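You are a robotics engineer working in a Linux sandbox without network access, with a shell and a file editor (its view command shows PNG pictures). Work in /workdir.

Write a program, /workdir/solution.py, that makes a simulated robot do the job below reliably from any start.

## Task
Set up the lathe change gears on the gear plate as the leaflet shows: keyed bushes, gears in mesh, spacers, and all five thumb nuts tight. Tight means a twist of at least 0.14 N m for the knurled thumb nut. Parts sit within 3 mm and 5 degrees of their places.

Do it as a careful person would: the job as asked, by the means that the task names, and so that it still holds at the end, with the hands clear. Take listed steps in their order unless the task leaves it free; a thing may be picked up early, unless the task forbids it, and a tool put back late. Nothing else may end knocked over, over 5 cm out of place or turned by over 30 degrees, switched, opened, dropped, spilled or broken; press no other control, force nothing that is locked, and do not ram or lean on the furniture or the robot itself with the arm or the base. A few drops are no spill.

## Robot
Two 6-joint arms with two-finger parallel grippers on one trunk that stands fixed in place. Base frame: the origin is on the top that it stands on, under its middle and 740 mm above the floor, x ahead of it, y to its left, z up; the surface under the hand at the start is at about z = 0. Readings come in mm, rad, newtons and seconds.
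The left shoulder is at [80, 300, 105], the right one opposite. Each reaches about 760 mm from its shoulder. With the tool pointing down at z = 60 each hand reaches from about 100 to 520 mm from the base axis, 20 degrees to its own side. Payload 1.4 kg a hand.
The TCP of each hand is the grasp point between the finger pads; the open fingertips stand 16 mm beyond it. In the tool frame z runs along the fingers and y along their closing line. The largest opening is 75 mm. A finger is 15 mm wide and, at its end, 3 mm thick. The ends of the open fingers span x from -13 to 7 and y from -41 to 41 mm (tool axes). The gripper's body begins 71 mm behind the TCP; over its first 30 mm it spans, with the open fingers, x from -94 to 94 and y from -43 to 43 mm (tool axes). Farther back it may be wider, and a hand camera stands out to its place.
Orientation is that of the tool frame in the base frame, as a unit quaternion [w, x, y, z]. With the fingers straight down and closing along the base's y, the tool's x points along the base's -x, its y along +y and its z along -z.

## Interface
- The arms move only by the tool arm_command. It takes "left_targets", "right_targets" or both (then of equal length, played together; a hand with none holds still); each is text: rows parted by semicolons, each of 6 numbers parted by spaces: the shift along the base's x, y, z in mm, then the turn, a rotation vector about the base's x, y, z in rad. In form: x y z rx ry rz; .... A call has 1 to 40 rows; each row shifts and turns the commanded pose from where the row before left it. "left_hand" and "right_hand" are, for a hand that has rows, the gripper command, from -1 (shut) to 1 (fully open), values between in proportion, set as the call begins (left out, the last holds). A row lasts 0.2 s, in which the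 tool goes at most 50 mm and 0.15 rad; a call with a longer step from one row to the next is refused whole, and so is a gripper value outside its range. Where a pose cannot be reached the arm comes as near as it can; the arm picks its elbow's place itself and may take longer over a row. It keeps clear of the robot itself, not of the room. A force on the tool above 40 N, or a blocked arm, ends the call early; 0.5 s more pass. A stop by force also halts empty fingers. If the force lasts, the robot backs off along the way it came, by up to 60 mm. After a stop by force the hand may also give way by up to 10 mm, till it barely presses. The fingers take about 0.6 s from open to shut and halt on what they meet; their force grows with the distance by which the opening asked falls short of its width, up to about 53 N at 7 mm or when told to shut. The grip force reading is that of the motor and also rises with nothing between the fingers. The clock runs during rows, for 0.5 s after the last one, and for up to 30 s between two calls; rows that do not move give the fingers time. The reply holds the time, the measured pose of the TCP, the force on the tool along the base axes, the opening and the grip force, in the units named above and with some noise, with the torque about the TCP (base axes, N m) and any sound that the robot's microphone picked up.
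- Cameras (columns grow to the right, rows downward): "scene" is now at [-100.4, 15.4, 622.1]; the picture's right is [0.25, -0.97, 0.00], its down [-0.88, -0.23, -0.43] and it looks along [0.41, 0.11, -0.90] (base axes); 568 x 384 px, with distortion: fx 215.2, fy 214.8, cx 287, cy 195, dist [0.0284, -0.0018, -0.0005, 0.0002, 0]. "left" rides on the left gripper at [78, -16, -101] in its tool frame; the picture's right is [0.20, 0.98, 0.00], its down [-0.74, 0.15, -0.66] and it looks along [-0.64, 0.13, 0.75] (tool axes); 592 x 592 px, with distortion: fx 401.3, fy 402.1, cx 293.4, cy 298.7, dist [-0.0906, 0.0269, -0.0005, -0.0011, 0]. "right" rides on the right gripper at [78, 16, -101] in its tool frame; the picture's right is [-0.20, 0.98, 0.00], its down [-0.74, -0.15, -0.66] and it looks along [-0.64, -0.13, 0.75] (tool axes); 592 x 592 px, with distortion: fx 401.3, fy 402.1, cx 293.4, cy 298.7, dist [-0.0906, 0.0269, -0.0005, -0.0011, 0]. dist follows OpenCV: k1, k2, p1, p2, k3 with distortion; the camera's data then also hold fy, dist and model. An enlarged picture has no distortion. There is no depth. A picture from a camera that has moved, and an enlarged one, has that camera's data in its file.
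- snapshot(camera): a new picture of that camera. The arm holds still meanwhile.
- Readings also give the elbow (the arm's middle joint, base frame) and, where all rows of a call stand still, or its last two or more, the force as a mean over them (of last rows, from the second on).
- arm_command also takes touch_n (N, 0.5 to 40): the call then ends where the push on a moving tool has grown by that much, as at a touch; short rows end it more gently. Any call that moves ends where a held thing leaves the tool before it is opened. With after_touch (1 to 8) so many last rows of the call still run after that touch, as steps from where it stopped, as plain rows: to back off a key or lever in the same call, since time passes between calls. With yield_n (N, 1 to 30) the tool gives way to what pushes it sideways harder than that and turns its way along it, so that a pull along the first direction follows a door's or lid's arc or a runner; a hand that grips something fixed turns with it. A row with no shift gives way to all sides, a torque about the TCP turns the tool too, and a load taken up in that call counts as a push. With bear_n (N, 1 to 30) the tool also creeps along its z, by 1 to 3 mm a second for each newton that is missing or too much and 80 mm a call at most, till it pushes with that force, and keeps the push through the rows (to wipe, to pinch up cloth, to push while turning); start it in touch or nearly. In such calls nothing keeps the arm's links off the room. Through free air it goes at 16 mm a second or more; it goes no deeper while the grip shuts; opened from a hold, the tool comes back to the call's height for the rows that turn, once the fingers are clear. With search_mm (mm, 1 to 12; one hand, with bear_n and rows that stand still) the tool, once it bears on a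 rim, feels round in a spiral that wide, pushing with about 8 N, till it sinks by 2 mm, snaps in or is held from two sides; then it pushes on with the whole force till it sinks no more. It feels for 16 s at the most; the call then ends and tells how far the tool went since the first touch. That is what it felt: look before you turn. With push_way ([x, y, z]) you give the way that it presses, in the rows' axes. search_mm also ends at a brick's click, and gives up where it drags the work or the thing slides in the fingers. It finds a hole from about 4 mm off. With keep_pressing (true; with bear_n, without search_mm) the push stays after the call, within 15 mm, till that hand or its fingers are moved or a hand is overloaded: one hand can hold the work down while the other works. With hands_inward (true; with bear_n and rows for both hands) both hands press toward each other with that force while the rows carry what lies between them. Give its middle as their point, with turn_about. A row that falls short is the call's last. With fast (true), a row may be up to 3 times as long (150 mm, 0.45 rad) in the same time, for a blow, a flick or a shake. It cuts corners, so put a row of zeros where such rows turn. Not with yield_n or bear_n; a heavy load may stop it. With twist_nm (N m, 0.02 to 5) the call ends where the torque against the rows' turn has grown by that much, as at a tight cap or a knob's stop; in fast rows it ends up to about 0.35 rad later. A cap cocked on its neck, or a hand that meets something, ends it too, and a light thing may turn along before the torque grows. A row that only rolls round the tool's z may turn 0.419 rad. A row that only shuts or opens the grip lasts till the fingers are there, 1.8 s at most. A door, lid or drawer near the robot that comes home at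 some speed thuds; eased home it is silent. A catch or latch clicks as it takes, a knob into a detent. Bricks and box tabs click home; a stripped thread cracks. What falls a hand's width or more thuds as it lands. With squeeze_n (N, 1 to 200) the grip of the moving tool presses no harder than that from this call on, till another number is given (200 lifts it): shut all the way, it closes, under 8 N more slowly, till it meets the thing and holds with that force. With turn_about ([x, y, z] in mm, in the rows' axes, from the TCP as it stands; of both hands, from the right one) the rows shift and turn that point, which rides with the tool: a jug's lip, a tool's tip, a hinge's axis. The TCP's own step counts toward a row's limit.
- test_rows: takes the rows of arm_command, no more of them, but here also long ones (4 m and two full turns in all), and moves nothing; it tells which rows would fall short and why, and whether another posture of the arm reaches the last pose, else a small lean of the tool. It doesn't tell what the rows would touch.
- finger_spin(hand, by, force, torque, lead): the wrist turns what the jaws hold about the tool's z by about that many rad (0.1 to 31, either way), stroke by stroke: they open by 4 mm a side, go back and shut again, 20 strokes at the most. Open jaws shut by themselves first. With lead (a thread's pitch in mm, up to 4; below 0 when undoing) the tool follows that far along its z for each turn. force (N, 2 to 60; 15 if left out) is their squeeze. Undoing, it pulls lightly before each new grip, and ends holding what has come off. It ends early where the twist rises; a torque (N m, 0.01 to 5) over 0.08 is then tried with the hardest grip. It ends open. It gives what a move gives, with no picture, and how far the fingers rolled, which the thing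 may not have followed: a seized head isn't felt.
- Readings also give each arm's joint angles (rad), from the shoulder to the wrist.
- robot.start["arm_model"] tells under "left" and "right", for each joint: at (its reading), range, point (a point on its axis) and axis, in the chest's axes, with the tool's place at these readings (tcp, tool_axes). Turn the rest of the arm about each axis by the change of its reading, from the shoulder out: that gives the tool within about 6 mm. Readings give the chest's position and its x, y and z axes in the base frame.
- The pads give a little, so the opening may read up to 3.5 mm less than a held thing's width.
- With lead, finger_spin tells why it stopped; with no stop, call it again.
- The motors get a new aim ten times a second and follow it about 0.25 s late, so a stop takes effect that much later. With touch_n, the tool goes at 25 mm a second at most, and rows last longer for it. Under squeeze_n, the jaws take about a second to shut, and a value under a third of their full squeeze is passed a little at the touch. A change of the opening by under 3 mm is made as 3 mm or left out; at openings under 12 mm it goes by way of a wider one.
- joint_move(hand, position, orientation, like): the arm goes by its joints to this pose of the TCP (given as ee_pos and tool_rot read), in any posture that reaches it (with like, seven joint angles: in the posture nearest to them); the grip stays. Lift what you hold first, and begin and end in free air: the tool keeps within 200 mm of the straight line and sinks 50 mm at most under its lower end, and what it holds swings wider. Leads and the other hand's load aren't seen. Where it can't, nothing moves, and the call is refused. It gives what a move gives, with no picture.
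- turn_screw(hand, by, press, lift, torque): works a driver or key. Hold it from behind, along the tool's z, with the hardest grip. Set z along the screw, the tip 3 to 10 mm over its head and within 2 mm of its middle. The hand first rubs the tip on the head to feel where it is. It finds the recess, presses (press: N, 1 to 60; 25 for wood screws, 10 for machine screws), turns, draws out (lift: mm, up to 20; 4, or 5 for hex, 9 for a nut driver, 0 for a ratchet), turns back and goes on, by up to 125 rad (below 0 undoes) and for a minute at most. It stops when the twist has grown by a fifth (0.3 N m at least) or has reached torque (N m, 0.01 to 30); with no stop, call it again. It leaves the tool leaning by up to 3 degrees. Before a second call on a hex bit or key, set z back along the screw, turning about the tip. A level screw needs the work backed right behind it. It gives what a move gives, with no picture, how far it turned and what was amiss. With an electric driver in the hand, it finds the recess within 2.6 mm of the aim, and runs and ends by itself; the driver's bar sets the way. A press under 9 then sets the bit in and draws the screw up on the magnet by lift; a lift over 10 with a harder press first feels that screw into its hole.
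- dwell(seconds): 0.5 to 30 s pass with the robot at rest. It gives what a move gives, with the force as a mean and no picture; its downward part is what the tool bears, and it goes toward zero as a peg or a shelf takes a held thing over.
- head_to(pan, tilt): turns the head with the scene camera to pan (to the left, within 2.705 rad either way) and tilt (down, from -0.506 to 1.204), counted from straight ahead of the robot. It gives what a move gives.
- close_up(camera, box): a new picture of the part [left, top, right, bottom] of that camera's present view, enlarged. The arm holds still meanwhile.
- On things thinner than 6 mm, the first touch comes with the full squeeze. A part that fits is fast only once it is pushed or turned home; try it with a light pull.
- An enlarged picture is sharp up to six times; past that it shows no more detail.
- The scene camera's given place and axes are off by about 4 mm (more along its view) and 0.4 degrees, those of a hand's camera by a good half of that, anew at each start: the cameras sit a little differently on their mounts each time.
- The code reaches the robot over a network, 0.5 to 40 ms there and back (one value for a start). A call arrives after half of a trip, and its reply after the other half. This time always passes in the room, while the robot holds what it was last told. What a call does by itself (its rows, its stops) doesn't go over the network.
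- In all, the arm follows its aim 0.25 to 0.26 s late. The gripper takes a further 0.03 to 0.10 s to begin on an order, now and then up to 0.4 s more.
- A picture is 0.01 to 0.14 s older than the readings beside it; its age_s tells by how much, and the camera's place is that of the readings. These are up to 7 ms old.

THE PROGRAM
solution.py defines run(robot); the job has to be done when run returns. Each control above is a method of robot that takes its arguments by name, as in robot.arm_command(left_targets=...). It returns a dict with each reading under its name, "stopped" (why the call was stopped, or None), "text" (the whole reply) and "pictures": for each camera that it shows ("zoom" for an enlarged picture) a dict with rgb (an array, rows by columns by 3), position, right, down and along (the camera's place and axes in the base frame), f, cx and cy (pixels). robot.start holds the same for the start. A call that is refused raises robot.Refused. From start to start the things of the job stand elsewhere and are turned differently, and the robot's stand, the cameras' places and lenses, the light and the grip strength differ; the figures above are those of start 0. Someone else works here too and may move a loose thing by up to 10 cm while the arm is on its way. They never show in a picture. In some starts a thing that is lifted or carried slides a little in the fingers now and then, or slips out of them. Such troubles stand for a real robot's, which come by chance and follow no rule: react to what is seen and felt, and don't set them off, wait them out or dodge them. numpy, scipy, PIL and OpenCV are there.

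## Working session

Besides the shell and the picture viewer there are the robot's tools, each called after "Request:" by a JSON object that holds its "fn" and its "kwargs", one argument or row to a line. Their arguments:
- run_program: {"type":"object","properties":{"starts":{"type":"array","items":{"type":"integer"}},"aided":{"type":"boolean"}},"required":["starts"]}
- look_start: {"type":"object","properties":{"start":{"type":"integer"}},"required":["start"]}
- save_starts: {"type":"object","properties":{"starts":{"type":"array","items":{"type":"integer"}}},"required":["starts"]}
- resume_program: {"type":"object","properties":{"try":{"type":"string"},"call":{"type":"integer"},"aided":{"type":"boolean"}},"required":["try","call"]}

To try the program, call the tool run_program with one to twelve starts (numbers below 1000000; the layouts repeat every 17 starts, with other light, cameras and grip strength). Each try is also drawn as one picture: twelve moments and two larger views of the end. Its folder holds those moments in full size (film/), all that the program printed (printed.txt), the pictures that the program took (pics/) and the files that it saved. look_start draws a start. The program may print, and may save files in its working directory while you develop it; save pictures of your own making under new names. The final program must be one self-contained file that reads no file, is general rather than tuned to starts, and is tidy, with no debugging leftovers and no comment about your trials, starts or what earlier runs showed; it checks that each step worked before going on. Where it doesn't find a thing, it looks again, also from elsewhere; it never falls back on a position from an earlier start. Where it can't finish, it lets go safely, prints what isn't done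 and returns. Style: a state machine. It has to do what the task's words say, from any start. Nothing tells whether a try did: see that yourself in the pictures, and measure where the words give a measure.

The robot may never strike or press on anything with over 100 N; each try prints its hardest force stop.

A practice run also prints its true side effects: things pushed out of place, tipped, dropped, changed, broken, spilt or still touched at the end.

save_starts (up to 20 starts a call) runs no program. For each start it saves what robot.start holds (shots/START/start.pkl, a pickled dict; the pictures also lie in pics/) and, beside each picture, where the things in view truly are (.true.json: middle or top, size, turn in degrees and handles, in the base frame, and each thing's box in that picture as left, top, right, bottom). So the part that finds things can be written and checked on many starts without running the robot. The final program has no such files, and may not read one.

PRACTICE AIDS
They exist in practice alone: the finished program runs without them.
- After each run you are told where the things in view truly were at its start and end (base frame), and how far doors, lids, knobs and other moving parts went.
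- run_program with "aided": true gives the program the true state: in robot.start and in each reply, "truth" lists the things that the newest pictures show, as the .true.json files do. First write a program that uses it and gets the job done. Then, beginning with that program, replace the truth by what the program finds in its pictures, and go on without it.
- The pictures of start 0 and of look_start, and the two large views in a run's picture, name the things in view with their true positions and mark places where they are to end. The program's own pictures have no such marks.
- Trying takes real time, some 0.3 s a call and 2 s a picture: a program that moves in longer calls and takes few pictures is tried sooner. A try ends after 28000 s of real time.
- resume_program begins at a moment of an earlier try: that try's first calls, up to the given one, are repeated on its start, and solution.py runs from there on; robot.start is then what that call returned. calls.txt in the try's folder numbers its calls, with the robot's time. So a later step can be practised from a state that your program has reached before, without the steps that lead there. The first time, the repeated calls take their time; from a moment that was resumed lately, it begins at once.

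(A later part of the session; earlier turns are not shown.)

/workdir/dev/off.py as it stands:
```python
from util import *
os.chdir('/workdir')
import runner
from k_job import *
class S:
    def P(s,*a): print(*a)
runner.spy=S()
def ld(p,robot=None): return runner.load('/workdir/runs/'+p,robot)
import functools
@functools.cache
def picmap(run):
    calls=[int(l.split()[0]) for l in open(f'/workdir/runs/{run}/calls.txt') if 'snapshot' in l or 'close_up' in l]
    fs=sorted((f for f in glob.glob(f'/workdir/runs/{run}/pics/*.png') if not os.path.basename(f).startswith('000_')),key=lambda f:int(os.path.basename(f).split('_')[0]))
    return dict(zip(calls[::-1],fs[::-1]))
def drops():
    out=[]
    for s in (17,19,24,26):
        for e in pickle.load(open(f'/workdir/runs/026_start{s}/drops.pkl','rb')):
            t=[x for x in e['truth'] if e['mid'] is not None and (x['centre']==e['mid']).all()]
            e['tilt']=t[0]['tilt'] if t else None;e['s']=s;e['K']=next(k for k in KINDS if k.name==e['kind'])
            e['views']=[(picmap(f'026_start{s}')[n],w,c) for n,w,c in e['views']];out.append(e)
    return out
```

Request:
{"fn": "run_program", "kwargs": {
  "starts": [73,62,64,55,66,53,54,57],
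  "aided": true
}}

```text
start 73: the program ran to its end; ended at 4102 s after 2689 calls; force stops 1, the hardest at 40 N; side effects: none; picture: runs/030_start73/film.png
truly, at the start (base frame, mm): keyed bush middle [220.0, -189.0, 14.0], turned -91.0 degrees; change gear middle [363.0, 609.0, 6.0], turned 32.0 degrees; gear spacer middle [180.0, -329.0, 6.0], turned -32.0 degrees; keyed bush middle [361.0, 200.0, 14.0], turned -39.0 degrees; change gear middle [254.0, 618.0, 6.0], turned 88.0 degrees; gear spacer middle [169.0, 216.0, 6.0], turned -111.0 degrees; keyed bush middle [132.0, -97.0, 14.0], turned 42.0 degrees; change gear middle [443.0, 494.0, 6.0], turned 162.0 degrees; change gear middle [101.0, 436.0, 6.0], turned -46.0 degrees; keyed bush middle [88.0, -4.0, 14.0], turned -161.0 degrees; change gear middle [87.0, 533.0, 6.0], turned -123.0 degrees; keyed bush middle [462.0, -120.0, 14.0], turned -60.0 degrees; change gear middle [379.0, 339.0, 6.0], turned 95.0 degrees; gear spacer middle [236.0, -92.0, 6.0], turned -153.0 degrees; knurled thumb nut middle [81.0, -159.0, 8.0], turned -101.0 degrees; knurled thumb nut middle [138.0, 78.0, 8.0], turned 35.0 degrees
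truly, at the end (base frame, mm): change gear middle [244.0, 301.0, 32.0], turned 177.0 degrees; gear spacer middle [263.0, 257.0, 43.0], turned -163.0 degrees; change gear middle [264.0, 257.0, 32.0], turned -164.0 degrees; gear spacer middle [242.0, 120.0, 43.0], turned -22.0 degrees; change gear middle [243.0, 213.0, 32.0], turned 2.0 degrees; change gear middle [243.0, 213.0, 43.0], turned 2.0 degrees; change gear middle [262.0, 163.0, 43.0], turned -131.0 degrees; change gear middle [242.0, 120.0, 32.0], turned -22.0 degrees; gear spacer middle [244.0, 300.0, 43.0], turned -179.0 degrees; knurled thumb nut middle [242.0, 120.0, 57.0], turned 83.0 degrees; knurled thumb nut middle [244.0, 300.0, 57.0], turned -64.0 degrees; knurled thumb nut middle [243.0, 213.0, 57.0], turned -143.0 degrees; knurled thumb nut middle [264.0, 258.0, 57.0], turned 178.0 degrees; knurled thumb nut middle [262.0, 163.0, 57.0], turned -156.0 degrees
Setback: the left arm did not get through: stopped in row 6 (left hand): the held thing left the tool; the commanded pose is now the measured one
Setback: the right arm did not get through: out of reach
Setback: injected drop
Setback: injected drop
Setback: the left arm did not get through: stopped in row 5 (left hand): the held thing left the tool; the commanded pose is now the measured one
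Setback: the right arm did not get through: stopped in row 7 (right hand): the held thing left the tool; the commanded pose is now the measured one
Setback: the left arm did not get through: stopped in row 6 (left hand): the force on the tool passed its limit at 40 N (the readings are from after the stop); the commanded pose is now the measured one
Setback: the left arm did not get through: out of reach
Setback: the thumb nut slipped out
Setback: injected drop
Setback: injected drop
The gear train is set up.

start 62: the program ran to its end; ended at 3432 s after 1976 calls; force stops 0; side effects: none; picture: runs/030_start62/film.png
truly, at the start (base frame, mm): keyed bush middle [352.0, 200.0, 14.0], turned 55.0 degrees; change gear middle [117.0, 485.0, 6.0], turned 155.0 degrees; gear spacer middle [328.0, -16.0, 6.0], turned 77.0 degrees; keyed bush middle [339.0, 125.0, 14.0], turned -8.0 degrees; change gear middle [388.0, 326.0, 6.0], turned -139.0 degrees; gear spacer middle [345.0, 41.0, 6.0], turned -135.0 degrees; keyed bush middle [307.0, -162.0, 14.0], turned 64.0 degrees; change gear middle [332.0, 452.0, 6.0], turned -176.0 degrees; keyed bush middle [103.0, 192.0, 14.0], turned -126.0 degrees; change gear middle [264.0, 506.0, 6.0], turned -88.0 degrees; change gear middle [529.0, 344.0, 6.0], turned -56.0 degrees; keyed bush middle [125.0, 15.0, 14.0], turned -55.0 degrees; change gear middle [388.0, 687.0, 6.0], turned 173.0 degrees; gear spacer middle [312.0, -89.0, 6.0], turned 9.0 degrees; knurled thumb nut middle [382.0, 141.0, 8.0], turned 175.0 degrees; knurled thumb nut middle [394.0, -319.0, 8.0], turned 5.0 degrees
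truly, at the end (base frame, mm): change gear middle [245.0, 300.0, 32.0], turned 167.0 degrees; gear spacer middle [264.0, 258.0, 43.0], turned 4.0 degrees; change gear middle [264.0, 258.0, 32.0], turned 4.0 degrees; gear spacer middle [244.0, 300.0, 43.0], turned 170.0 degrees; change gear middle [243.0, 214.0, 32.0], turned -53.0 degrees; change gear middle [243.0, 214.0, 43.0], turned -52.0 degrees; change gear middle [262.0, 162.0, 43.0], turned 87.0 degrees; change gear middle [242.0, 120.0, 32.0], turned -76.0 degrees; gear spacer middle [242.0, 120.0, 43.0], turned -74.0 degrees; knurled thumb nut middle [264.0, 258.0, 57.0], turned 80.0 degrees; knurled thumb nut middle [242.0, 120.0, 57.0], turned 99.0 degrees; knurled thumb nut middle [244.0, 300.0, 57.0], turned 99.0 degrees; knurled thumb nut middle [262.0, 163.0, 57.0], turned 158.0 degrees; knurled thumb nut middle [243.0, 213.0, 57.0], turned 174.0 degrees
Setback: the gear 27 on stud 5 doesn't go down
Setback: the gear 27 on stud 5 doesn't go down
Setback: injected drop
Setback: injected drop
Setback: injected drop
Setback: injected drop
The gear train is set up.

start 64: the program ran to its end; ended at 3270 s after 1968 calls; force stops 0; side effects: none; picture: runs/030_start64/film.png
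truly, at the start (base frame, mm): keyed bush middle [355.0, 91.0, 14.0], turned -122.0 degrees; change gear middle [637.0, 380.0, 6.0], turned 124.0 degrees; gear spacer middle [7.0, -187.0, 6.0], turned -6.0 degrees; keyed bush middle [23.0, 104.0, 14.0], turned -151.0 degrees; change gear middle [720.0, 432.0, 6.0], turned -135.0 degrees; keyed bush middle [120.0, 117.0, 14.0], turned 86.0 degrees; change gear middle [431.0, 135.0, 6.0], turned 112.0 degrees; change gear middle [558.0, 284.0, 6.0], turned -118.0 degrees; keyed bush middle [240.0, 284.0, 14.0], turned -29.0 degrees; change gear middle [502.0, 381.0, 6.0], turned -24.0 degrees; change gear middle [617.0, 192.0, 6.0], turned -15.0 degrees; keyed bush middle [71.0, -127.0, 14.0], turned 156.0 degrees; change gear middle [678.0, 256.0, 6.0], turned -143.0 degrees; gear spacer middle [299.0, 17.0, 6.0], turned -84.0 degrees; knurled thumb nut middle [245.0, -76.0, 8.0], turned -56.0 degrees; knurled thumb nut middle [145.0, 232.0, 8.0], turned -148.0 degrees
truly, at the end (base frame, mm): change gear middle [385.0, 252.0, 32.0], turned -68.0 degrees; gear spacer middle [256.0, 127.0, 43.0], turned 16.0 degrees; change gear middle [369.0, 208.0, 32.0], turned -75.0 degrees; gear spacer middle [369.0, 208.0, 43.0], turned -71.0 degrees; change gear middle [323.0, 191.0, 32.0], turned -91.0 degrees; change gear middle [323.0, 191.0, 43.0], turned -92.0 degrees; change gear middle [300.0, 142.0, 43.0], turned -105.0 degrees; keyed bush middle [256.0, 126.0, 36.0], turned 14.0 degrees; change gear middle [256.0, 126.0, 32.0], turned 16.0 degrees; gear spacer middle [385.0, 252.0, 43.0], turned -67.0 degrees; knurled thumb nut middle [323.0, 191.0, 57.0], turned -169.0 degrees; knurled thumb nut middle [385.0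, 252.0, 57.0], turned 147.0 degrees; knurled thumb nut middle [102.0, -53.0, 11.0], turned 48.0 degrees; knurled thumb nut middle [369.0, 208.0, 57.0], turned -105.0 degrees; knurled thumb nut middle [300.0, 142.0, 57.0], turned -66.0 degrees
Setback: the right arm did not get through: out of reach
Setback: the spacer is not where it was
Setback: injected drop
Setback: injected drop
Setback: the thumb nut is not where it was
Setback: the thumb nut is not where it was
Setback: the left arm did not get through: out of reach
Setback: no thumb nut is within reach
Setback: no thumb nut is within reach
halted at recover thumb nut on stud 5

start 55: the program ran to its end; ended at 4295 s after 2800 calls; force stops 0; side effects: none; picture: runs/030_start55/film.png
truly, at the start (base frame, mm): keyed bush middle [51.0, 60.0, 14.0], turned -170.0 degrees; change gear middle [750.0, 365.0, 6.0], turned 174.0 degrees; gear spacer middle [164.0, 196.0, 6.0], turned -114.0 degrees; keyed bush middle [366.0, 74.0, 14.0], turned 146.0 degrees; change gear middle [570.0, 353.0, 6.0], turned -3.0 degrees; gear spacer middle [409.0, 137.0, 6.0], turned 98.0 degrees; keyed bush middle [195.0, 273.0, 14.0], turned 60.0 degrees; change gear middle [620.0, 185.0, 6.0], turned -100.0 degrees; change gear middle [300.0, 323.0, 6.0], turned 77.0 degrees; keyed bush middle [203.0, 11.0, 14.0], turned -152.0 degrees; change gear middle [429.0, 532.0, 6.0], turned -111.0 degrees; change gear middle [372.0, 403.0, 6.0], turned 3.0 degrees; keyed bush middle [178.0, 74.0, 14.0], turned -23.0 degrees; change gear middle [692.0, 533.0, 6.0], turned 54.0 degrees; gear spacer middle [146.0, -199.0, 6.0], turned -14.0 degrees; knurled thumb nut middle [17.0, -80.0, 8.0], turned -108.0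 degrees
truly, at the end (base frame, mm): change gear middle [386.0, 252.0, 32.0], turned 62.0 degrees; gear spacer middle [386.0, 252.0, 43.0], turned 65.0 degrees; keyed bush middle [256.0, 126.0, 36.0], turned 46.0 degrees; change gear middle [369.0, 208.0, 32.0], turned -132.0 degrees; gear spacer middle [369.0, 208.0, 43.0], turned -131.0 degrees; change gear middle [323.0, 191.0, 32.0], turned 89.0 degrees; change gear middle [323.0, 191.0, 43.0], turned 89.0 degrees; change gear middle [300.0, 142.0, 43.0], turned 101.0 degrees; change gear middle [256.0, 126.0, 32.0], turned 48.0 degrees; gear spacer middle [256.0, 126.0, 43.0], turned 48.0 degrees; knurled thumb nut middle [369.0, 208.0, 57.0], turned -8.0 degrees; knurled thumb nut middle [300.0, 142.0, 57.0], turned 69.0 degrees; knurled thumb nut middle [323.0, 191.0, 57.0], turned 36.0 degrees; knurled thumb nut middle [385.0, 252.0, 57.0], turned -77.0 degrees; knurled thumb nut middle [256.0, 126.0, 57.0], turned -49.0 degrees
Setback: the gear 22 is not where it was
Setback: the left arm did not get through: stopped in row 6 (left hand): the held thing left the tool; the commanded pose is now the measured one
Setback: injected drop
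Setback: something is in the way of the right hand
Setback: injected drop
Setback: no thumb nut is within reach
Setback: no thumb nut is within reach
Setback: the left arm did not get through: out of reach
Setback: the left arm did not get through: stopped in row 6 (left hand): the held thing left the tool; the commanded pose is now the measured one
Setback: injected drop
Setback: injected drop
The gear train is set up.

start 66: the program ran to its end; ended at 3043 s after 1864 calls; force stops 0; side effects: none; picture: runs/030_start66/film.png
truly, at the start (base frame, mm): keyed bush middle [235.0, -374.0, 14.0], turned -169.0 degrees; gear spacer middle [264.0, -155.0, 6.0], turned -104.0 degrees; keyed bush middle [301.0, -233.0, 14.0], turned -130.0 degrees; change gear middle [194.0, 346.0, 6.0], turned -174.0 degrees; gear spacer middle [394.0, 43.0, 6.0], turned -77.0 degrees; keyed bush middle [426.0, 134.0, 14.0], turned 150.0 degrees; change gear middle [412.0, 378.0, 6.0], turned -15.0 degrees; change gear middle [401.0, 476.0, 6.0], turned 112.0 degrees; keyed bush middle [220.0, 33.0, 14.0], turned -135.0 degrees; change gear middle [133.0, 119.0, 6.0], turned 146.0 degrees; change gear middle [573.0, 375.0, 6.0], turned 172.0 degrees; keyed bush middle [98.0, 49.0, 14.0], turned -30.0 degrees; change gear middle [194.0, 635.0, 6.0], turned 109.0 degrees; gear spacer middle [508.0, -179.0, 6.0], turned -8.0 degrees; knurled thumb nut middle [417.0, 291.0, 8.0], turned -145.0 degrees; knurled thumb nut middle [325.0, -45.0, 8.0], turned 160.0 degrees
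truly, at the end (base frame, mm): change gear middle [295.0, 251.0, 32.0], turned -29.0 degrees; gear spacer middle [314.0, 208.0, 43.0], turned 102.0 degrees; keyed bush middle [292.0, 70.0, 36.0], turned 141.0 degrees; change gear middle [314.0, 208.0, 32.0], turned 106.0 degrees; gear spacer middle [295.0, 251.0, 43.0], turned -32.0 degrees; change gear middle [293.0, 164.0, 32.0], turned 82.0 degrees; change gear middle [293.0, 164.0, 43.0], turned 83.0 degrees; change gear middle [311.0, 112.0, 43.0], turned -115.0 degrees; change gear middle [292.0, 70.0, 32.0], turned 141.0 degrees; gear spacer middle [292.0, 70.0, 43.0], turned 141.0 degrees; knurled thumb nut middle [314.0, 208.0, 57.0], turned -153.0 degrees; knurled thumb nut middle [293.0, 163.0, 57.0], turned 28.0 degrees; knurled thumb nut middle [294.0, 250.0, 57.0], turned -63.0 degrees; knurled thumb nut middle [292.0, 70.0, 57.0], turned 115.0 degrees; knurled thumb nut middle [312.0, 113.0, 57.0], turned -16.0 degrees
Setback: injected drop
Setback: injected drop
Setback: injected drop
Setback: the thumb nut on stud 4 is gone
Setback: injected drop
The gear train is set up.

start 53: the program ran to its end; ended at 935 s after 566 calls; force stops 0; side effects: none; picture: runs/030_start53/film.png
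truly, at the start (base frame, mm): keyed bush middle [490.0, -434.0, 14.0], turned -59.0 degrees; change gear middle [140.0, 168.0, 6.0], turned -45.0 degrees; gear spacer middle [809.0, -327.0, 6.0], turned -53.0 degrees; keyed bush middle [521.0, -241.0, 14.0], turned -98.0 degrees; change gear middle [104.0, -27.0, 6.0], turned -13.0 degrees; change gear middle [205.0, -208.0, 6.0], turned 7.0 degrees; change gear middle [146.0, -123.0, 6.0], turned -47.0 degrees; keyed bush middle [295.0, -248.0, 14.0], turned 142.0 degrees; change gear middle [10.0, 158.0, 6.0], turned 131.0 degrees; change gear middle [224.0, 45.0, 6.0], turned 40.0 degrees; keyed bush middle [649.0, -516.0, 14.0], turned 67.0 degrees; change gear middle [308.0, 198.0, 6.0], turned -141.0 degrees; gear spacer middle [634.0, -231.0, 6.0], turned 110.0 degrees; knurled thumb nut middle [383.0, -16.0, 8.0], turned -165.0 degrees; knurled thumb nut middle [622.0, -376.0, 8.0], turned 17.0 degrees; knurled thumb nut middle [443.0, -44.0, 8.0], turned 174.0 degrees
truly, at the end (base frame, mm): keyed bush middle [388.0, -159.0, 36.0], turned 134.0 degrees; change gear middle [279.0, -75.0, 32.0], turned -24.0 degrees; gear spacer middle [809.0, -327.0, 6.0], turned -53.0 degrees; keyed bush middle [339.0, -137.0, 36.0], turned 76.0 degrees; change gear middle [323.0, -91.0, 32.0], turned 142.0 degrees; gear spacer middle [723.0, -389.0, 6.0], turned -175.0 degrees; keyed bush middle [323.0, -91.0, 36.0], turned 140.0 degrees; change gear middle [339.0, -137.0, 32.0], turned 77.0 degrees; change gear middle [146.0, -123.0, 6.0], turned -47.0 degrees; keyed bush middle [279.0, -75.0, 36.0], turned -25.0 degrees; change gear middle [10.0, 158.0, 6.0], turned 131.0 degrees; change gear middle [224.0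, 45.0, 6.0], turned 40.0 degrees; keyed bush middle [404.0, -204.0, 36.0], turned -53.0 degrees; change gear middle [54.0, -61.0, 6.0], turned -1.0 degrees; gear spacer middle [634.0, -231.0, 6.0], turned 110.0 degrees; knurled thumb nut middle [383.0, -16.0, 8.0], turned -165.0 degrees
Setback: the gear 27 is not where it was
Setback: the right arm did not get through: out of reach
Setback: the right arm did not get through: out of reach
Setback: the right arm did not get through: out of reach
Setback: the right arm did not get through: out of reach
Setback: the right arm did not get through: out of reach
halted at recover gear 27 on stud 5

start 54: the program ran to its end; ended at 3261 s after 1974 calls; force stops 0; side effects: none; picture: runs/030_start54/film.png
truly, at the start (base frame, mm): keyed bush middle [525.0, -108.0, 14.0], turned -72.0 degrees; change gear middle [-95.0, 56.0, 6.0], turned 114.0 degrees; gear spacer middle [715.0, -283.0, 6.0], turned 25.0 degrees; keyed bush middle [540.0, -337.0, 14.0], turned -29.0 degrees; change gear middle [117.0, -162.0, 6.0], turned 47.0 degrees; gear spacer middle [498.0, -419.0, 6.0], turned 132.0 degrees; change gear middle [47.0, 155.0, 6.0], turned 28.0 degrees; change gear middle [392.0, -101.0, 6.0], turned 163.0 degrees; keyed bush middle [334.0, -381.0, 14.0], turned 114.0 degrees; change gear middle [325.0, -39.0, 6.0], turned 75.0 degrees; change gear middle [287.0, 167.0, 6.0], turned -77.0 degrees; keyed bush middle [672.0, -381.0, 14.0], turned -150.0 degrees; change gear middle [160.0, 7.0, 6.0], turned -145.0 degrees; gear spacer middle [500.0, -155.0, 6.0], turned -137.0 degrees; knurled thumb nut middle [462.0, -56.0, 8.0], turned 135.0 degrees; knurled thumb nut middle [181.0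, -220.0, 8.0], turned 165.0 degrees
truly, at the end (base frame, mm): keyed bush middle [304.0, -172.0, 36.0], turned 100.0 degrees; gear spacer middle [369.0, -239.0, 43.0], turned 89.0 degrees; keyed bush middle [353.0, -195.0, 36.0], turned -72.0 degrees; gear spacer middle [243.0, -110.0, 43.0], turned 152.0 degrees; keyed bush middle [287.0, -126.0, 36.0], turned 131.0 degrees; change gear middle [304.0, -172.0, 43.0], turned 100.0 degrees; keyed bush middle [243.0, -110.0, 36.0], turned 152.0 degrees; change gear middle [353.0, -195.0, 32.0], turned -70.0 degrees; change gear middle [353.0, -195.0, 43.0], turned -70.0 degrees; keyed bush middle [369.0, -239.0, 36.0], turned 89.0 degrees; change gear middle [369.0, -239.0, 32.0], turned 89.0 degrees; gear spacer middle [288.0, -126.0, 43.0], turned 132.0 degrees; knurled thumb nut middle [304.0, -172.0, 57.0], turned 123.0 degrees; knurled thumb nut middle [243.0, -110.0, 57.0], turned 3.0 degrees; knurled thumb nut middle [287.0, -126.0, 57.0], turned -19.0 degrees; knurled thumb nut middle [369.0, -239.0, 57.0], turned -156.0 degrees
Setback: the keyed bush is not where it was
Setback: the fingers don't get down round the keyed bush
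Setback: the right hand doesn't see the plate
Setback: injected drop
Setback: injected drop
Setback: injected drop
Setback: injected drop
The gear train is set up.

start 57: the program ran to its end; ended at 4015 s after 2662 calls; force stops 0; side effects: none; picture: runs/030_start57/film.png
truly, at the start (base frame, mm): keyed bush middle [402.0, 70.0, 14.0], turned 141.0 degrees; gear spacer middle [394.0, -200.0, 6.0], turned 138.0 degrees; keyed bush middle [460.0, 70.0, 14.0], turned 111.0 degrees; change gear middle [151.0, 526.0, 6.0], turned 177.0 degrees; gear spacer middle [258.0, -87.0, 6.0], turned -75.0 degrees; keyed bush middle [326.0, -291.0, 14.0], turned 49.0 degrees; change gear middle [94.0, 430.0, 6.0], turned 11.0 degrees; change gear middle [381.0, 404.0, 6.0], turned -18.0 degrees; keyed bush middle [75.0, 74.0, 14.0], turned 113.0 degrees; change gear middle [455.0, 491.0, 6.0], turned 34.0 degrees; change gear middle [520.0, 395.0, 6.0], turned -73.0 degrees; keyed bush middle [93.0, -132.0, 14.0], turned 12.0 degrees; change gear middle [436.0, 170.0, 6.0], turned -166.0 degrees; gear spacer middle [384.0, -26.0, 6.0], turned 16.0 degrees; knurled thumb nut middle [324.0, -164.0, 8.0], turned -75.0 degrees; knurled thumb nut middle [241.0, -240.0, 8.0], turned -120.0 degrees
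truly, at the end (base frame, mm): change gear middle [294.0, 251.0, 32.0], turned -140.0 degrees; gear spacer middle [292.0, 70.0, 43.0], turned 103.0 degrees; change gear middle [314.0, 208.0, 32.0], turned 88.0 degrees; gear spacer middle [294.0, 251.0, 43.0], turned -140.0 degrees; keyed bush middle [292.0, 70.0, 36.0], turned 103.0 degrees; change gear middle [293.0, 163.0, 32.0], turned 27.0 degrees; change gear middle [293.0, 164.0, 43.0], turned 28.0 degrees; change gear middle [312.0, 113.0, 43.0], turned -129.0 degrees; change gear middle [292.0, 71.0, 32.0], turned 103.0 degrees; gear spacer middle [314.0, 208.0, 43.0], turned 87.0 degrees; knurled thumb nut middle [314.0, 208.0, 57.0], turned 143.0 degrees; knurled thumb nut middle [294.0, 251.0, 57.0], turned 68.0 degrees; knurled thumb nut middle [293.0, 163.0, 57.0], turned -58.0 degrees; knurled thumb nut middle [312.0, 113.0, 57.0], turned 146.0 degrees; knurled thumb nut middle [292.0, 70.0, 57.0], turned 96.0 degrees
Setback: the left arm did not get through: stopped in row 7 (left hand): the held thing left the tool; the commanded pose is now the measured one
Setback: injected drop
Setback: the right arm did not get through: stopped in row 6 (right hand): the held thing left the tool; the commanded pose is now the measured one
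Setback: injected drop
Setback: injected drop
Setback: injected drop
Setback: something is in the way of the left hand
Setback: something is in the way of the left hand
Setback: something is in the way of the left hand
The gear train is set up.
```

```bash
cd /workdir; ./lq 030_start53 470 60; grep -B1 -A3 "out of reach" runs/030_start53/replies.txt | cut -c1-330 | grep -v "^--\|ee_pos\|clock" | head -24
```

```text
[476 771s] PLACED gear 22 on stud 1 [0.62 0.11 -0.1 0.13 -0.13 -0.07]
[481 787s] choice left 5.8 1 None [311.09 200.44 5.5 ] [-0.54 0.08 1.94 1.12 -0. 1.53] tilt 0.00 lean 0 58 72.0
[498 826s] aside [140. -20. 0.] 0 0.0
[502 842s] down 6 1.1132880667542402
[506 848s] choice right 3.5 0 None [140. -20. 5.5] [1.44 0.16 1.85 1.13 -0. -1.5 ] tilt 0.00 lean 0 58 72.0
[514 867s] SETBACK the gear 27 is not where it was
[544 906s] choice right 5.4 0 None [55.6 -59.16 5.5 ] [1.55 -0.11 2.11 0.96 0.24 -0.9 ] tilt 0.30 lean 0 58 72.0
[558 929s] ! arm_command ["right hand out of reach, approached as far as the arm can: row 1 (row 1: the arm would meet the robot's body
[558 929s] SETBACK the right arm did not get through: out of reach
[560 930s] ! arm_command ["right hand out of reach, approached as far as the arm can: row 1 (row 1: the arm would meet the robot's body
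[560 930s] SETBACK the right arm did not get through: out of reach
[562 932s] ! arm_command ["right hand out of reach, approached as far as the arm can: row 1 (row 1: the arm would meet the robot's body
[562 932s] SETBACK the right arm did not get through: out of reach
[564 934s] ! arm_command ["right hand out of reach, approached as far as the arm can: row 1 (row 1: the arm would meet the robot's body
[564 934s] SETBACK the right arm did not get through: out of reach
[566 935s] ! arm_command ["right hand out of reach, approached as far as the arm can: row 1 (row 1: the arm would meet the robot's body
[566 935s] SETBACK the right arm did not get through: out of reach
right_elbow: [60.0, -316.0, 366.9]
right hand out of reach, approached as far as the arm can: row 1 (row 1: the arm would meet the robot's body; short by 4.0 mm and 0.017 rad)
right joints allow a turn about the tool's z of: [0.0, 0.0]
chest position: [-0.0, -0.0, 105.2]
chest axes: [[1.0, 0.0, 0.0], [0.0, 1.0, 0.0], [0.0, 0.0, 1.0]]
right_elbow: [60.0, -316.0, 366.9]
right hand out of reach, approached as far as the arm can: row 1 (row 1: the arm would meet the robot's body; short by 4.0 mm and 0.017 rad)
right joints allow a turn about the tool's z of: [0.0, 0.0]
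chest position: [-0.0, -0.0, 105.2]
chest axes: [[1.0, 0.0, 0.0], [0.0, 1.0, 0.0], [0.0, 0.0, 1.0]]
right_elbow: [60.0, -314.9, 367.0]
right hand out of reach, approached as far as the arm can: row 1 (row 1: the arm would meet the robot's body; short by 3.0 mm and 0.017 rad)
right joints allow a turn about the tool's z of: [0.0, 0.0]
chest position: [-0.0, -0.0, 105.2]
chest axes: [[1.0, 0.0, 0.0], [0.0, 1.0, 0.0], [0.0, 0.0, 1.0]]
right_elbow: [60.0, -314.9, 367.0]
right hand out of reach, approached as far as the arm can: row 1 (row 1: the arm would meet the robot's body; short by 4.0 mm and 0.017 rad)
right joints allow a turn about the tool's z of: [0.0, 0.0]
chest position: [-0.0, -0.0, 105.2]
chest axes: [[1.0, 0.0, 0.0], [0.0, 1.0, 0.0], [0.0, 0.0, 1.0]]
right_elbow: [60.0, -314.9, 367.0]
right hand out of reach, approached as far as the arm can: row 1 (row 1: the arm would meet the robot's body; short by 3.0 mm and 0.017 rad)
right joints allow a turn about the tool's z of: [0.0, 0.0]
chest position: [-0.0, -0.0, 105.2]
```

```bash
cd /workdir; grep -v "found\|  picture" runs/030_start53/log.txt | awk '{n=substr($1,2)+0; if(n>=544 && n<=560)print}' | sed 's/  */ /g' | cut -c1-200; echo; grep -h "out of reach, app" runs/030_*/log.txt | cut -c1-230 | sed 's/approached as far as the arm can//' | awk '!s[substr($0,15,60)]++' | head -20; grep -c refused runs/030_*/log.txt
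```

```text
[544 906s] see keyed bush sh 0.88 lk 0.80 key 3.02 270 [ 0.22 0.5 -0.48 0.5 0.01 0.01]
[544 906s] key 0.011412219871729783 0.011412219871729783
[544 906s] == choose gear 27 on stud 5 t1467 c71 m260
[544 906s] choice right 5.4 0 None [ 55.6 -59.16 5.5 ] [ 1.55 -0.11 2.11 0.96 0.24 -0.9 ] tilt 0.30 lean 0 58 72.0
[544 906s] == approach gear 27 on stud 5 t1467 c71 m260
[549 911s] fallen? gear 27 [ 55.6 -59.16 5.5 ] 0.97+0.82 425 [ 51.86 -58.78 7.85] 1
[550 911s] fallen? gear 27 [ 51.86 -58.78 7.85] 0.99+0.77 425 [ 51.97 -58.76 7.97] 1
[551 911s] == take gear 27 on stud 5 t1481 c75 m260
[552 918s] settle [ 3.01 0.43 0.7 0.35 -0.13 -0.18]
[553 921s] settle [-0.29 -0.87 -0.9 -0.15 -0.22 -0.08]
[554 921s] see gear 27 sh 0.96 lk 0.76 key 1.71 423 [-0. -0.74 -0. 0.32 0.52 -0.03]
[557 928s] settle [ 0.35 -3.1 -0.87 0.26 -0.34 -0.37]
[558 929s] ! arm_command ["right hand out of reach, approached as far as the arm can: row 1 (row 1: the arm would meet the robot's body; short by 4.0 mm and 0.017 rad)"] None
[558 929s] SETBACK the right arm did not get through: out of reach
[558 929s] == recover gear 27 on stud 5 t1499 c76 m260
[560 930s] ! arm_command ["right hand out of reach, approached as far as the arm can: row 1 (row 1: the arm would meet the robot's body; short by 4.0 mm and 0.017 rad)"] None
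[560 930s] SETBACK the right arm did not get through: out of reach
[560 930s] == recover gear 27 on stud 5 t1500 c76 m260

[558 929s]    ! arm_command ["right hand out of reach, : row 1 (row 1: the arm would meet the robot's body; short by 4.0 mm and 0.017 rad)"] None
[2113 3298s]    ! arm_command ['left hand out of reach, : row 15 (row 15: joint 4 at its end (1 is at the shoulder); short by 21.0 mm and 0.07 rad)'] None
[768 1176s]    ! arm_command ["right hand out of reach, : row 3 (row 3: the arm would meet the robot's body; short by 6.0 mm and 0.017 rad)"] None
[1943 3217s]    ! arm_command ['left hand out of reach, : row 14 (row 14: joint 4 at its end (1 is at the shoulder); short by 32.0 mm and 0.087 rad)'] None
[505 705s]    ! arm_command ['right hand out of reach, : row 17 (row 17: joint 4 at its end (1 is at the shoulder); short by 27.0 mm and 0.087 rad)'] None
[2413 3568s]    ! arm_command ["left hand out of reach, : row 1 (row 1: the arm would meet the robot's body; short by 3.0 mm and 0.017 rad)"] None
runs/030_start53/log.txt:0
runs/030_start54/log.txt:1
runs/030_start55/log.txt:1
runs/030_start57/log.txt:0
runs/030_start62/log.txt:0
runs/030_start64/log.txt:0
runs/030_start66/log.txt:0
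runs/030_start73/log.txt:0
```

```bash
cd /workdir; ls runs/030_start53/film; python -c "
from PIL import Image
im=Image.open('runs/030_start53/film.png');print(im.size)"
```

```text
00_0s.png
01_19s.png
02_51s.png
03_114s.png
04_161s.png
05_224s.png
06_325s.png
07_447s.png
08_584s.png
09_725s.png
10_847s.png
11_935s.png
(1280, 1000)
```

```bash
cd /workdir; ./lg 030_start64 495 22; echo; ./lg 030_start55 2104 14; echo; ./lg 030_start73 755 26
```

```text
[498 763s] == choose gear 27 on stud 5 t1290 c55 m232
[498 763s] choice left 3.0 0 None [140. 20. 5.5] [-1.14 0.14 1.87 1.13 0. -1.64] tilt 0.00 lean 0 58 72.0
[498 763s] == approach gear 27 on stud 5 t1290 c55 m232
[503 768s] see gear 27 sh 0.95 lk 0.81 key 1.61 435 [1.61 -6.39 1.33 -0.37 0.34 -0.16]
[503 768s] == choose gear 27 on stud 5 t1297 c56 m232
[503 768s] choice left 3.0 0 None [141.61 13.61 6.83] [-1.15 0.16 1.84 1.14 0. -1.64] tilt 0.00 lean 0 58 72.0
[503 768s] == approach gear 27 on stud 5 t1297 c56 m232
[508 771s] see gear 27 sh 0.95 lk 0.80 key 1.70 433 [-0.88 -0.27 0.39 -0.54 0.4 -0.18]
[509 771s] == take gear 27 on stud 5 t1302 c57 m232
[511 775s] see gear 27 sh 0.97 lk 0.81 key 2.01 433 [-0.22 0.44 0. -0.49 0.41 -0.15]
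[513 779s] at grasp [-0.59 -0.49 0.59 0.05 -0.27 -0.09]
[514 781s] gripped 56.5 60.2
[516 782s] see gear 27 sh 0.94 lk 0.69 key 1.56 382 [1.41 0.64 -1.03 -0.42 0.73 0.35]
[516 782s] == put_on gear 27 on stud 5 t1317 c57 m232
[519 791s] see gear 27 sh 0.98 lk 0.75 key 1.85 380 [0.08 0.15 0.27 -0.09 -0.03 0.02]
[520 791s] plate 0.75 153 [0.22 -0.33 -0.37 0.1 -0.19 -0.02]
[520 791s] align 65.6 [1.28 -0.2 -0.55 -0.56 0.1 -0.21]
[521 794s] lower 59.1 [0.31 -0.07 59.1 -0.15 -0.13 0.15] [1.4, -3.0, -0.1]
[522 796s] lower 52.0 [-0.43 -0.1 52.58 0.03 -0.29 0.14] [-1.1, 0.0, -1.3]
[526 804s] see gear 27 sh 0.98 lk 0.75 key 1.88 374 [0.01 0.01 0. 0.03 -0. 0. ]
[527 804s] plate 0.85 176 [0.85 0.26 -0.29 0.27 -0.15 0.03]
[527 804s] align 52.0 [-0.75 0.2 -0.21 -0.04 0.11 0.27]

[2113 3298s] ! arm_command ['left hand out of reach, approached as far as the arm can: row 15 (row 15: joint 4 at its end (1 is at the shoulder); short by 21.0 
[2113 3298s] SETBACK the left arm did not get through: out of reach
[2113 3298s] == recover nut on stud 5 t4985 c436 m309
[2119 3314s] plate 0.79 178 [1.33 0.52 -0.53 -0.02 -0.33 -0.35]
[2119 3314s] == check nut on stud 5 t5002 c436 m309
[2120 3314s] see nut sh 0.37 lk 0.11 key 0.00 219 [6.49 2.36 -4.96 1.01 -2.79 6.6 ]
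[2121 3314s] see nut sh 0.25 lk 0.13 key 0.00 213 [6.53 2.84 -1.43 0.48 0.3 -0.9 ]
[2122 3314s] see nut sh 0.38 lk 0.12 key 0.00 216 [5.68 -1.2 -8.03 -0.72 -2.19 3.43]
[2123 3314s] see nut sh 0.27 lk 0.14 key 0.00 221 [4.32 -1.64 -7.26 3.05 0.28 -2.32]
[2123 3314s] == survey nut on stud 5 t5007 c437 m309
[2173 3350s] comb [410.57 218.98 30. ] [559 498 894 999 999 116 200 333 498 257 246 420 1276 121 197 205 426 170 389 9 403 972 19 2 207 0 0 336 0 65 298]
[2174 3350s] fallen? nut [410.57 218.98 30. ] 0.54+0.39 215 [384.57 200.96 45.34] 5
[2175 3350s] fallen? nut [384.57 200.96 45.34] 0.57+0.36 222 [380.37 202.31 47.96] 4
[2176 3350s] fallen? nut [414.7 275.4 30. ] 0.48+0.29 223 [413.87 249.42 39.09] 6

[755 1085s] see gear 20 sh 0.98 lk 0.79 key 1.51 279 [-0.13 -0.69 0.15 0.17 0.04 -0.45]
[755 1085s] PLACED gear 20 on stud 4 [0.69 -0.13 0.16 -0.04 0.17 -0.45]
[755 1085s] == begin_step gear 28 on stud 4 t1722 c119 m279
[755 1085s] == choose gear 28 on stud 4 t1722 c119 m279
[755 1085s] == read_key gear 28 on stud 4 t1722 c119 m279
[758 1089s] plate 0.83 333 [0.04 0.55 0.22 0.23 0.17 -0.18]
[759 1089s] see bush sh 0.95 lk 0.84 key 2.10 146 [-0.72 -0.9 0.62 -0.34 0.35 -2.45]
[759 1089s] key -2.4475312626366015 -2.4475312626366015
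[759 1089s] == choose gear 28 on stud 4 t1728 c119 m279
[759 1089s] choice left 2.5 0 None [292.93 503.34 5.5 ] [0.84 0.29 1.68 1.17 0. -1.04] tilt 0.00 lean 0 60 74.0
[759 1089s] == approach gear 28 on stud 4 t1728 c119 m279
[764 1095s] see gear 28 sh 0.94 lk 0.77 key 2.11 444 [-1.15 -1.88 -0.2 0.23 0.03 -0. ]
[765 1095s] == take gear 28 on stud 4 t1735 c120 m279
[767 1099s] see gear 28 sh 0.96 lk 0.80 key 1.75 439 [0.41 -0.74 0.33 0.34 0.02 -0.17]
[771 1108s] at grasp [-0.21 -0.27 -0.72 -0.1 0.11 -0.04]
[772 1110s] gripped 58.3 59.7
[774 1112s] see gear 28 sh 0.98 lk 0.71 key 0.67 374 [-0.27 0.91 0.77 0.34 -0.01 0.1 ]
[774 1112s] == put_on gear 28 on stud 4 t1751 c121 m279
[777 1122s] see gear 28 sh 0.99 lk 0.70 key 1.91 372 [0. 0.09 0.16 -0.07 -0.04 0. ]
[778 1122s] plate 0.77 261 [0.15 0.18 -0.22 -0.06 -0.21 -0.02]
[778 1122s] align 65.6 [-0.91 -0.66 1.4 -0.31 0.21 0.1 ]
[779 1125s] lower 61.0 [0.25 0.07 62. -0.25 0.12 0. ] [1.4, -2.3, 0.3]
[780 1127s] lower 55.0 [0.1 -0.29 56.1 -0.18 0.03 0. ] [-2.0, 1.8, -1.8]
[781 1129s] lower 52.0 [-0.14 -0.5 51.81 -0.27 -0.04 0. ] [0.4, -0.1, -0.1]
[784 1134s] see gear 28 sh 0.99 lk 0.71 key 2.05 365 [-0. 0.02 0. 0.03 0.05 -0.01]
[785 1134s] plate 0.77 303 [-0.36 -0.01 -0.03 -0.12 -0.1 -0.03]
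```

```bash
cd /workdir; grep "SETBACK" runs/030_*/log.txt | grep -v "injected\|start53" | sed 's/runs.030_//; s/.log.txt//; s/; the commanded.*//; s/arm did not get through//' | cut -c1-130; ./lg 030_start73 497 12; echo;  ./lg 030_start64 758 16
```

```text
start54:[177 226s] SETBACK the keyed bush is not where it was
start54:[233 334s] SETBACK the fingers don't get down round the keyed bush
start54:[1331 2280s] SETBACK the right hand doesn't see the plate
start55:[386 584s] SETBACK the gear 22 is not where it was
start55:[858 1348s] SETBACK the left : stopped in row 6 (left hand): the held thing left the tool
start55:[1591 2726s] SETBACK something is in the way of the right hand
start55:[1700 2857s] SETBACK no thumb nut is within reach
start55:[1821 2933s] SETBACK no thumb nut is within reach
start55:[2113 3298s] SETBACK the left : out of reach
start55:[2384 3635s] SETBACK the left : stopped in row 6 (left hand): the held thing left the tool
start57:[470 691s] SETBACK the left : stopped in row 7 (left hand): the held thing left the tool
start57:[1432 2148s] SETBACK the right : stopped in row 6 (right hand): the held thing left the tool
start57:[2473 3624s] SETBACK something is in the way of the left hand
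start57:[2489 3653s] SETBACK something is in the way of the left hand
start57:[2504 3679s] SETBACK something is in the way of the left hand
start62:[576 932s] SETBACK the gear 27 on stud 5 doesn't go down
start62:[670 1119s] SETBACK the gear 27 on stud 5 doesn't go down
start64:[768 1176s] SETBACK the right : out of reach
start64:[859 1369s] SETBACK the spacer is not where it was
start64:[1624 2835s] SETBACK the thumb nut is not where it was
start64:[1641 2868s] SETBACK the thumb nut is not where it was
start64:[1943 3217s] SETBACK the left : out of reach
start64:[1957 3246s] SETBACK no thumb nut is within reach
start64:[1968 3270s] SETBACK no thumb nut is within reach
start66:[1594 2516s] SETBACK the thumb nut on stud 4 is gone
start73:[424 612s] SETBACK the left : stopped in row 6 (left hand): the held thing left the tool
start73:[505 705s] SETBACK the right : out of reach
start73:[1685 2600s] SETBACK the left : stopped in row 5 (left hand): the held thing left the tool
start73:[1805 2714s] SETBACK the right : stopped in row 7 (right hand): the held thing left the tool
start73:[2029 2990s] SETBACK the left : stopped in row 6 (left hand): the force on the tool passed its limit at 40 N (the readings
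start73:[2413 3568s] SETBACK the left : out of reach
start73:[2453 3656s] SETBACK the thumb nut slipped out
[505 705s] ! arm_command ['right hand out of reach, approached as far as the arm can: row 17 (row 17: joint 4 at its end (1 is at the shoulder); short by 27.0 m
[505 705s] SETBACK the right arm did not get through: out of reach
[505 705s] == recover gear 24 on stud 3 t1169 c92 m279
[507 707s] == survey gear 24 on stud 3 t1171 c92 m279
[533 720s] == begin_step gear 24 on stud 3 t1213 c99 m279
[533 720s] == choose gear 24 on stud 3 t1213 c99 m279
[533 720s] == read_key gear 24 on stud 3 t1213 c99 m279
[536 736s] plate 0.77 340 [0.25 -0.09 -0.29 -0.09 0.04 -0.31]
[537 736s] see bush sh 0.93 lk 0.84 key 2.42 274 [0.19 -0.29 0.16 -0.44 0.25 -22.84]
[537 736s] key -22.83860988570298 -22.83860988570298
[537 736s] == choose gear 24 on stud 3 t1223 c100 m279
[537 736s] choice left 4.0 0 None [441.85 495.31 5.5 ] [0.57 0.7 1.07 1.37 0. -1.34] tilt 0.00 lean 0 52 66.0

[761 1172s] see spacer sh 0.94 lk 0.79 key 1.86 160 [3.95 15.05 6.74 -0.27 0.83 -73.82]
[761 1172s] == choose spacer on stud 2 t1873 c78 m232
[761 1172s] choice right 7.4 1 None [-89.3 -48.75 7.29] [2.27 0.37 1.61 1.28 -0.1 -0.74] tilt 0.15 lean 0 27.8 41.8
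[761 1172s] == approach spacer on stud 2 t1873 c78 m232
[766 1175s] see spacer sh 0.94 lk 0.78 key 1.56 158 [0.38 0.2 -0.05 -0.01 0.3 -0.06]
[767 1175s] == take spacer on stud 2 t1877 c78 m232
[768 1176s] ! arm_command ["right hand out of reach, approached as far as the arm can: row 3 (row 3: the arm would meet the robot's body; short by 6.0 mm and 0.
[768 1176s] SETBACK the right arm did not get through: out of reach
[768 1176s] == recover spacer on stud 2 t1878 c78 m232
[770 1183s] == survey spacer on stud 2 t1882 c78 m232
[770 1183s] == begin_step spacer on stud 2 t1882 c78 m232
[770 1183s] == choose spacer on stud 2 t1882 c78 m232
[770 1183s] == read_key spacer on stud 2 t1882 c78 m232
[775 1201s] plate 0.82 328 [0.28 -0.11 -0.18 -0.06 0.09 -0.03]
[776 1201s] see bush sh 0.95 lk 0.85 key 2.10 155 [0.57 -0.09 0.99 0.11 -0.26 -0.28]
[776 1201s] key -0.2801972144171938 3.8538598046300376
```

```bash
cd /workdir; ./lg 030_start62 490 400 | awk '{n=substr($1,2)+0; if(n<=720)print}' | grep -v " plate \|== " | cut -c1-120 | awk 'NR<48 || (NR>150)' | head -110
```

```text
[490 756s] align 65.6 [-0.27 -0.13 0.46 0.15 -0.17 0.07]
[491 759s] lower 60.1 [-0.16 0.27 61.28 0.06 -0.1 0. ] [-0.7, 0.5, -2.5]
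[492 761s] lower 54.1 [-0.28 -0.24 54.4 -0.04 0.14 0.16] [1.4, 0.3, -0.6]
[493 763s] lower 52.0 [-0.11 0.51 52.49 0.13 -0. -0.09] [0.5, 0.8, -0.4]
[495 766s] see gear 22 sh 0.97 lk 0.63 key 0.52 315 [0.01 -0.03 0.04 -0.05 0.01 0.01]
[496 766s] align 52.0 [0.23 -0.26 -0.36 -0.01 -0.05 -0.1 ]
[497 768s] lower 45.6 [0.18 0.21 46.65 0.15 -0.03 -0.25] [-0.6, -3.5, -2.1]
[498 770s] lower 40.0 [0.72 -0.04 40.78 -0.16 -0.07 -0.26] [0.5, 0.7, -1.2]
[499 770s] see gear 25 sh 0.95 lk 0.67 key 1.22 324 [0.3 -0.28 -0.28 0.11 0.03 -0.19]
[501 774s] see gear 22 sh 0.96 lk 0.62 key 1.51 304 [-0.01 0.01 -0.01 0. -0.01 -0. ]
[502 774s] align 40.0 [-0.5 -0.03 0.46 0.02 -0.09 -0.14]
[503 776s] lower 34.5 [0.2 -0.37 35.29 -0.22 -0.02 0.17] [-0.6, 1.1, -1.5]
[504 779s] lower 28.5 [-0.11 -0.42 29.5 -0.07 0.16 0.02] [1.3, 1.0, -0.7]
[505 781s] lower 22.0 [0.19 0.67 25.88 0.26 0.03 0.11] [-0.1, -0.3, 3.4]
[512 788s] see gear 22 sh 0.97 lk 0.78 key 0.39 305 [0.64 -0.35 0.2 0.11 0.04 -0.03]
[512 788s] PLACED gear 22 on stud 1 [0.34 0.64 0.2 -0.04 0.11 -0.03]
[516 794s] see bush sh 0.88 lk 0.75 key 0.91 260 [-0.02 0.13 0. 0.3 -0.73 -136.13]
[516 794s] key -136.13600978550608 -136.13600978550608
[516 794s] choice left 5.3 0 None [390.01 688.41 5.5 ] [0.86 0.89 0.71 1.24 0.07 -0.23] tilt 0.30 lean 0 58 72.0
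[521 802s] see gear 27 sh 0.98 lk 0.80 key 1.99 423 [-3.79 -3.79 -0.06 0.19 0.3 -0.01]
[527 814s] see gear 27 sh 0.97 lk 0.78 key 1.84 422 [1.9 -1.58 0.39 0.29 0.2 -0.31]
[532 826s] at grasp [-0.08 -0.72 -1.22 -0.12 0.15 0.19]
[533 828s] gripped 56.5 49.3
[535 829s] see gear 27 sh 0.98 lk 0.63 key 1.20 370 [0.95 1.91 0.42 0.66 -0.03 0.08]
[538 838s] see gear 27 sh 0.98 lk 0.73 key 2.10 369 [-0.01 0.02 0.03 -0.02 0. -0.01]
[539 838s] align 65.6 [-0.92 0.25 1.06 -0.05 0.12 -0.09]
[540 840s] lower 60.7 [-1.21 0.1 60.77 -0.06 0.13 -0.01] [-1.1, 1.6, -0.9]
[541 843s] lower 54.7 [-0.03 0.88 55.27 0.1 -0.06 0.02] [-0.9, 1.8, -1.6]
[542 844s] lower 52.0 [-0.53 0.88 52.48 0.1 -0.2 -0.06] [-1.1, 0.6, -1.4]
[545 850s] see gear 27 sh 0.98 lk 0.73 key 2.12 362 [0. -0.01 -0.01 -0.01 0. -0. ]
[546 850s] align 52.0 [-0.25 -0.49 0.24 -0.21 -0.07 -0.2 ]
[547 852s] lower 46.2 [-0.27 -0.31 46.35 -0.16 0.01 0.13] [0.5, -0.4, -0.8]
[548 855s] lower 40.2 [0.54 0.39 44.85 0.14 -0.16 0.26] [0.6, 0.0, 4.2]
[549 863s] wiggled [0.98 0.19 44.85 -0. -0.22 -0.5 ]
[550 865s] lower 38.8 [0.81 0.29 44.75 0.24 -0.4 0.12] [1.9, -0.9, 4.1]
[554 873s] see gear 27 sh 0.98 lk 0.73 key 2.15 361 [0. -0.01 0.01 -0.15 -0. 0. ]
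[555 873s] align 52.0 [-0.04 -0. 0.44 0.1 -0.23 0.24]
[556 876s] lower 46.4 [0.36 0.48 47.55 -0.04 -0.07 0.06] [-0.1, -0.5, -0.3]
[557 878s] lower 40.4 [0.8 0.21 45.35 0.04 -0.31 0.07] [0.8, -0.1, 4.4]
[558 886s] wiggled [0.81 -0.42 45.35 -0.18 -0.31 -0.78]
[559 888s] lower 39.3 [0.57 -0.15 45.24 -0.04 -0.56 -0.02] [0.8, -0.5, 5.3]
[562 894s] see gear 27 sh 0.99 lk 0.73 key 2.21 360 [-0. -0.02 0.01 -0.15 0.01 -0. ]
[563 894s] align 52.0 [-0.6 -0.25 -0.65 0.15 -0.05 -0.11]
[564 897s] lower 45.3 [-0.3 -0.32 46.15 0.08 0.01 -0.2 ] [-0.7, 1.6, -0.8]
[565 899s] lower 39.3 [0.29 0.14 45.15 0.32 -0.38 -0.16] [0.6, -0.6, 4.9]
[566 908s] wiggled [0.24 0.14 45.15 0.11 -0.48 -0.44]
[567 909s] lower 39.1 [0.53 -0.27 45.04 0.35 -0.54 -0.32] [-0.3, 1.3, 3.6]
```

```bash
cd /workdir; ./lg 030_start62 0 4000 | grep -A22 "== take bush on stud 5" | grep "see \|PLACED\|choice"| cut -c1-120 | tail -8; ./lg 030_start62 0 4000 | grep -B1 "PLACED bush\| key [-0-9.]* [-0-9.]*$" | grep -v "^--" | cut -c1-120 | head -30; python - <<'E'
import sys;sys.path.insert(0,'dev');import os;os.chdir('dev')
from off import *
m=picmap('030_start62');print([ (k,v[-16:]) for k,v in m.items() if 513<=k<=516 or 600<k<612 or 695<k<706])
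E
```

```text
[307 454s] see bush sh 0.95 lk 0.79 key 1.78 269 [0.33 0.26 -0.48 -0.51 -0.19 -5.2 ]
[320 484s] choice left 3.2 0 None [140. 0. 13.5] [-1.34 0.37 1.55 1.22 -0. 0.23] tilt 0.00 lean 0 15.7 29.7
[325 490s] see bush sh 0.85 lk 0.77 key 0.21 288 [-2.97 -2.12 2.36 -0.87 0.4 3.39]
[329 496s] see bush sh 0.94 lk 0.78 key 0.67 280 [0.26 0.34 -0.78 -0.84 0.39 -0.08]
[334 504s] see bush sh 0.88 lk 0.48 key 0.47 177 [-0.09 -0.19 -1.39 -0.54 0.05 2.49]
[337 509s] see bush sh 0.91 lk 0.49 key 0.00 176 [0.02 -0. -0.03 0. -0.07 -0.14]
[340 512s] see bush sh 0.88 lk 0.49 key 0.00 178 [-0.03 -0.24 -0.24 -0.13 -0.03 -2.03]
[343 516s] see bush sh 0.91 lk 0.45 key 0.00 183 [-0.07 -0.15 -2.6 6.16 -0.67 -5.14]
[114 140s] see bush sh 0.96 lk 0.86 key 2.79 277 [-0.15 0.08 0.53 0.04 -0.44 -0.02]
[114 140s] PLACED bush on stud 1 [-0.09 -0.15 0.53 0.44 0.04 -0.02]
[165 221s] see bush sh 0.90 lk 0.82 key -0.19 256 [0.16 0.22 0.42 -0.25 -0.6 0.26]
[165 221s] PLACED bush on stud 2 [-0.22 0.16 0.42 0.6 -0.25 0.26]
[218 295s] see bush sh 0.91 lk 0.83 key 0.16 258 [0.16 -0.14 0.5 -0.04 -0.64 -4.11]
[218 295s] PLACED bush on stud 3 [0.14 0.15 0.5 0.64 -0.03 -4.11]
[298 443s] see bush sh 0.94 lk 0.82 key 2.98 282 [0.15 0.35 0.48 -0.47 0. -0.31]
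[298 443s] PLACED bush on stud 4 [-0.35 0.15 0.48 -0. -0.47 -0.32]
[379 587s] see bush sh 0.88 lk 0.84 key 0.37 255 [-0.15 0.35 0.73 -0.69 -0.56 -123.62]
[379 587s] PLACED bush on stud 5 [-0.35 -0.15 0.73 0.42 -0.42 -123.62]
[383 596s] see bush sh 0.90 lk 0.79 key 3.11 273 [0.11 -0.15 0.23 0.44 0.19 -2.4 ]
[383 596s] key -2.4042638234809135 -2.4042638234809135
[423 657s] see bush sh 0.94 lk 0.85 key 1.83 269 [0.13 0.38 0.35 -0.36 0.26 -8.01]
[423 657s] key -8.01051791282074 -8.01051791282074
[467 729s] see bush sh 0.90 lk 0.82 key 3.15 265 [0.13 0.29 0.09 0.19 -0.49 0.52]
[467 729s] key 0.5270498153235676 0.5270498153235676
[516 794s] see bush sh 0.88 lk 0.75 key 0.91 260 [-0.02 0.13 0. 0.3 -0.73 -136.13]
[516 794s] key -136.13600978550608 -136.13600978550608
[597 965s] see bush sh 0.87 lk 0.71 key 0.91 252 [-0.44 -0.45 -0.47 -0.42 -0.38 -144.61]
[597 965s] key -144.6128521620087 -144.6128521620087
[683 1146s] see bush sh 0.89 lk 0.83 key 2.39 267 [0.13 -0.05 -0.32 -0.08 -0.7 50.76]
[683 1146s] key 50.76189273475978 50.76189273475978
[724 1206s] see bush sh 0.91 lk 0.79 key 3.01 278 [0.15 -0.01 -0.12 -0.38 -0.04 0.34]
[724 1206s] key 0.3426110259982079 0.3426110259982079
[774 1284s] see bush sh 0.97 lk 0.80 key 1.94 145 [0.01 0.56 0.47 0.09 0.12 -0.86]
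[774 1284s] key -0.8589068607763344 -0.8589068607763344
[817 1359s] see bush sh 0.95 lk 0.77 key 2.39 154 [-0.39 0.01 0.55 0.45 0.14 0.52]
[817 1359s] key 0.5168795756618415 0.43315211048839247
[865 1443s] see bush sh 0.97 lk 0.80 key 2.43 140 [-0.32 -0.48 0.95 0.18 -0.25 2.71]
[865 1443s] key 2.71300985908965 2.71300985908965
[(703, 'ics/760_left.png'), (702, 'ics/759_zoom.png'), (699, 'ics/756_zoom.png'), (606, 'ics/660_zoom.png'), (603, 'ics/657_zoom.png'), (602, 'ics/656_zoom.png'), (516, 'ics/566_zoom.png'), (515, 'ics/565_left.png')]
```

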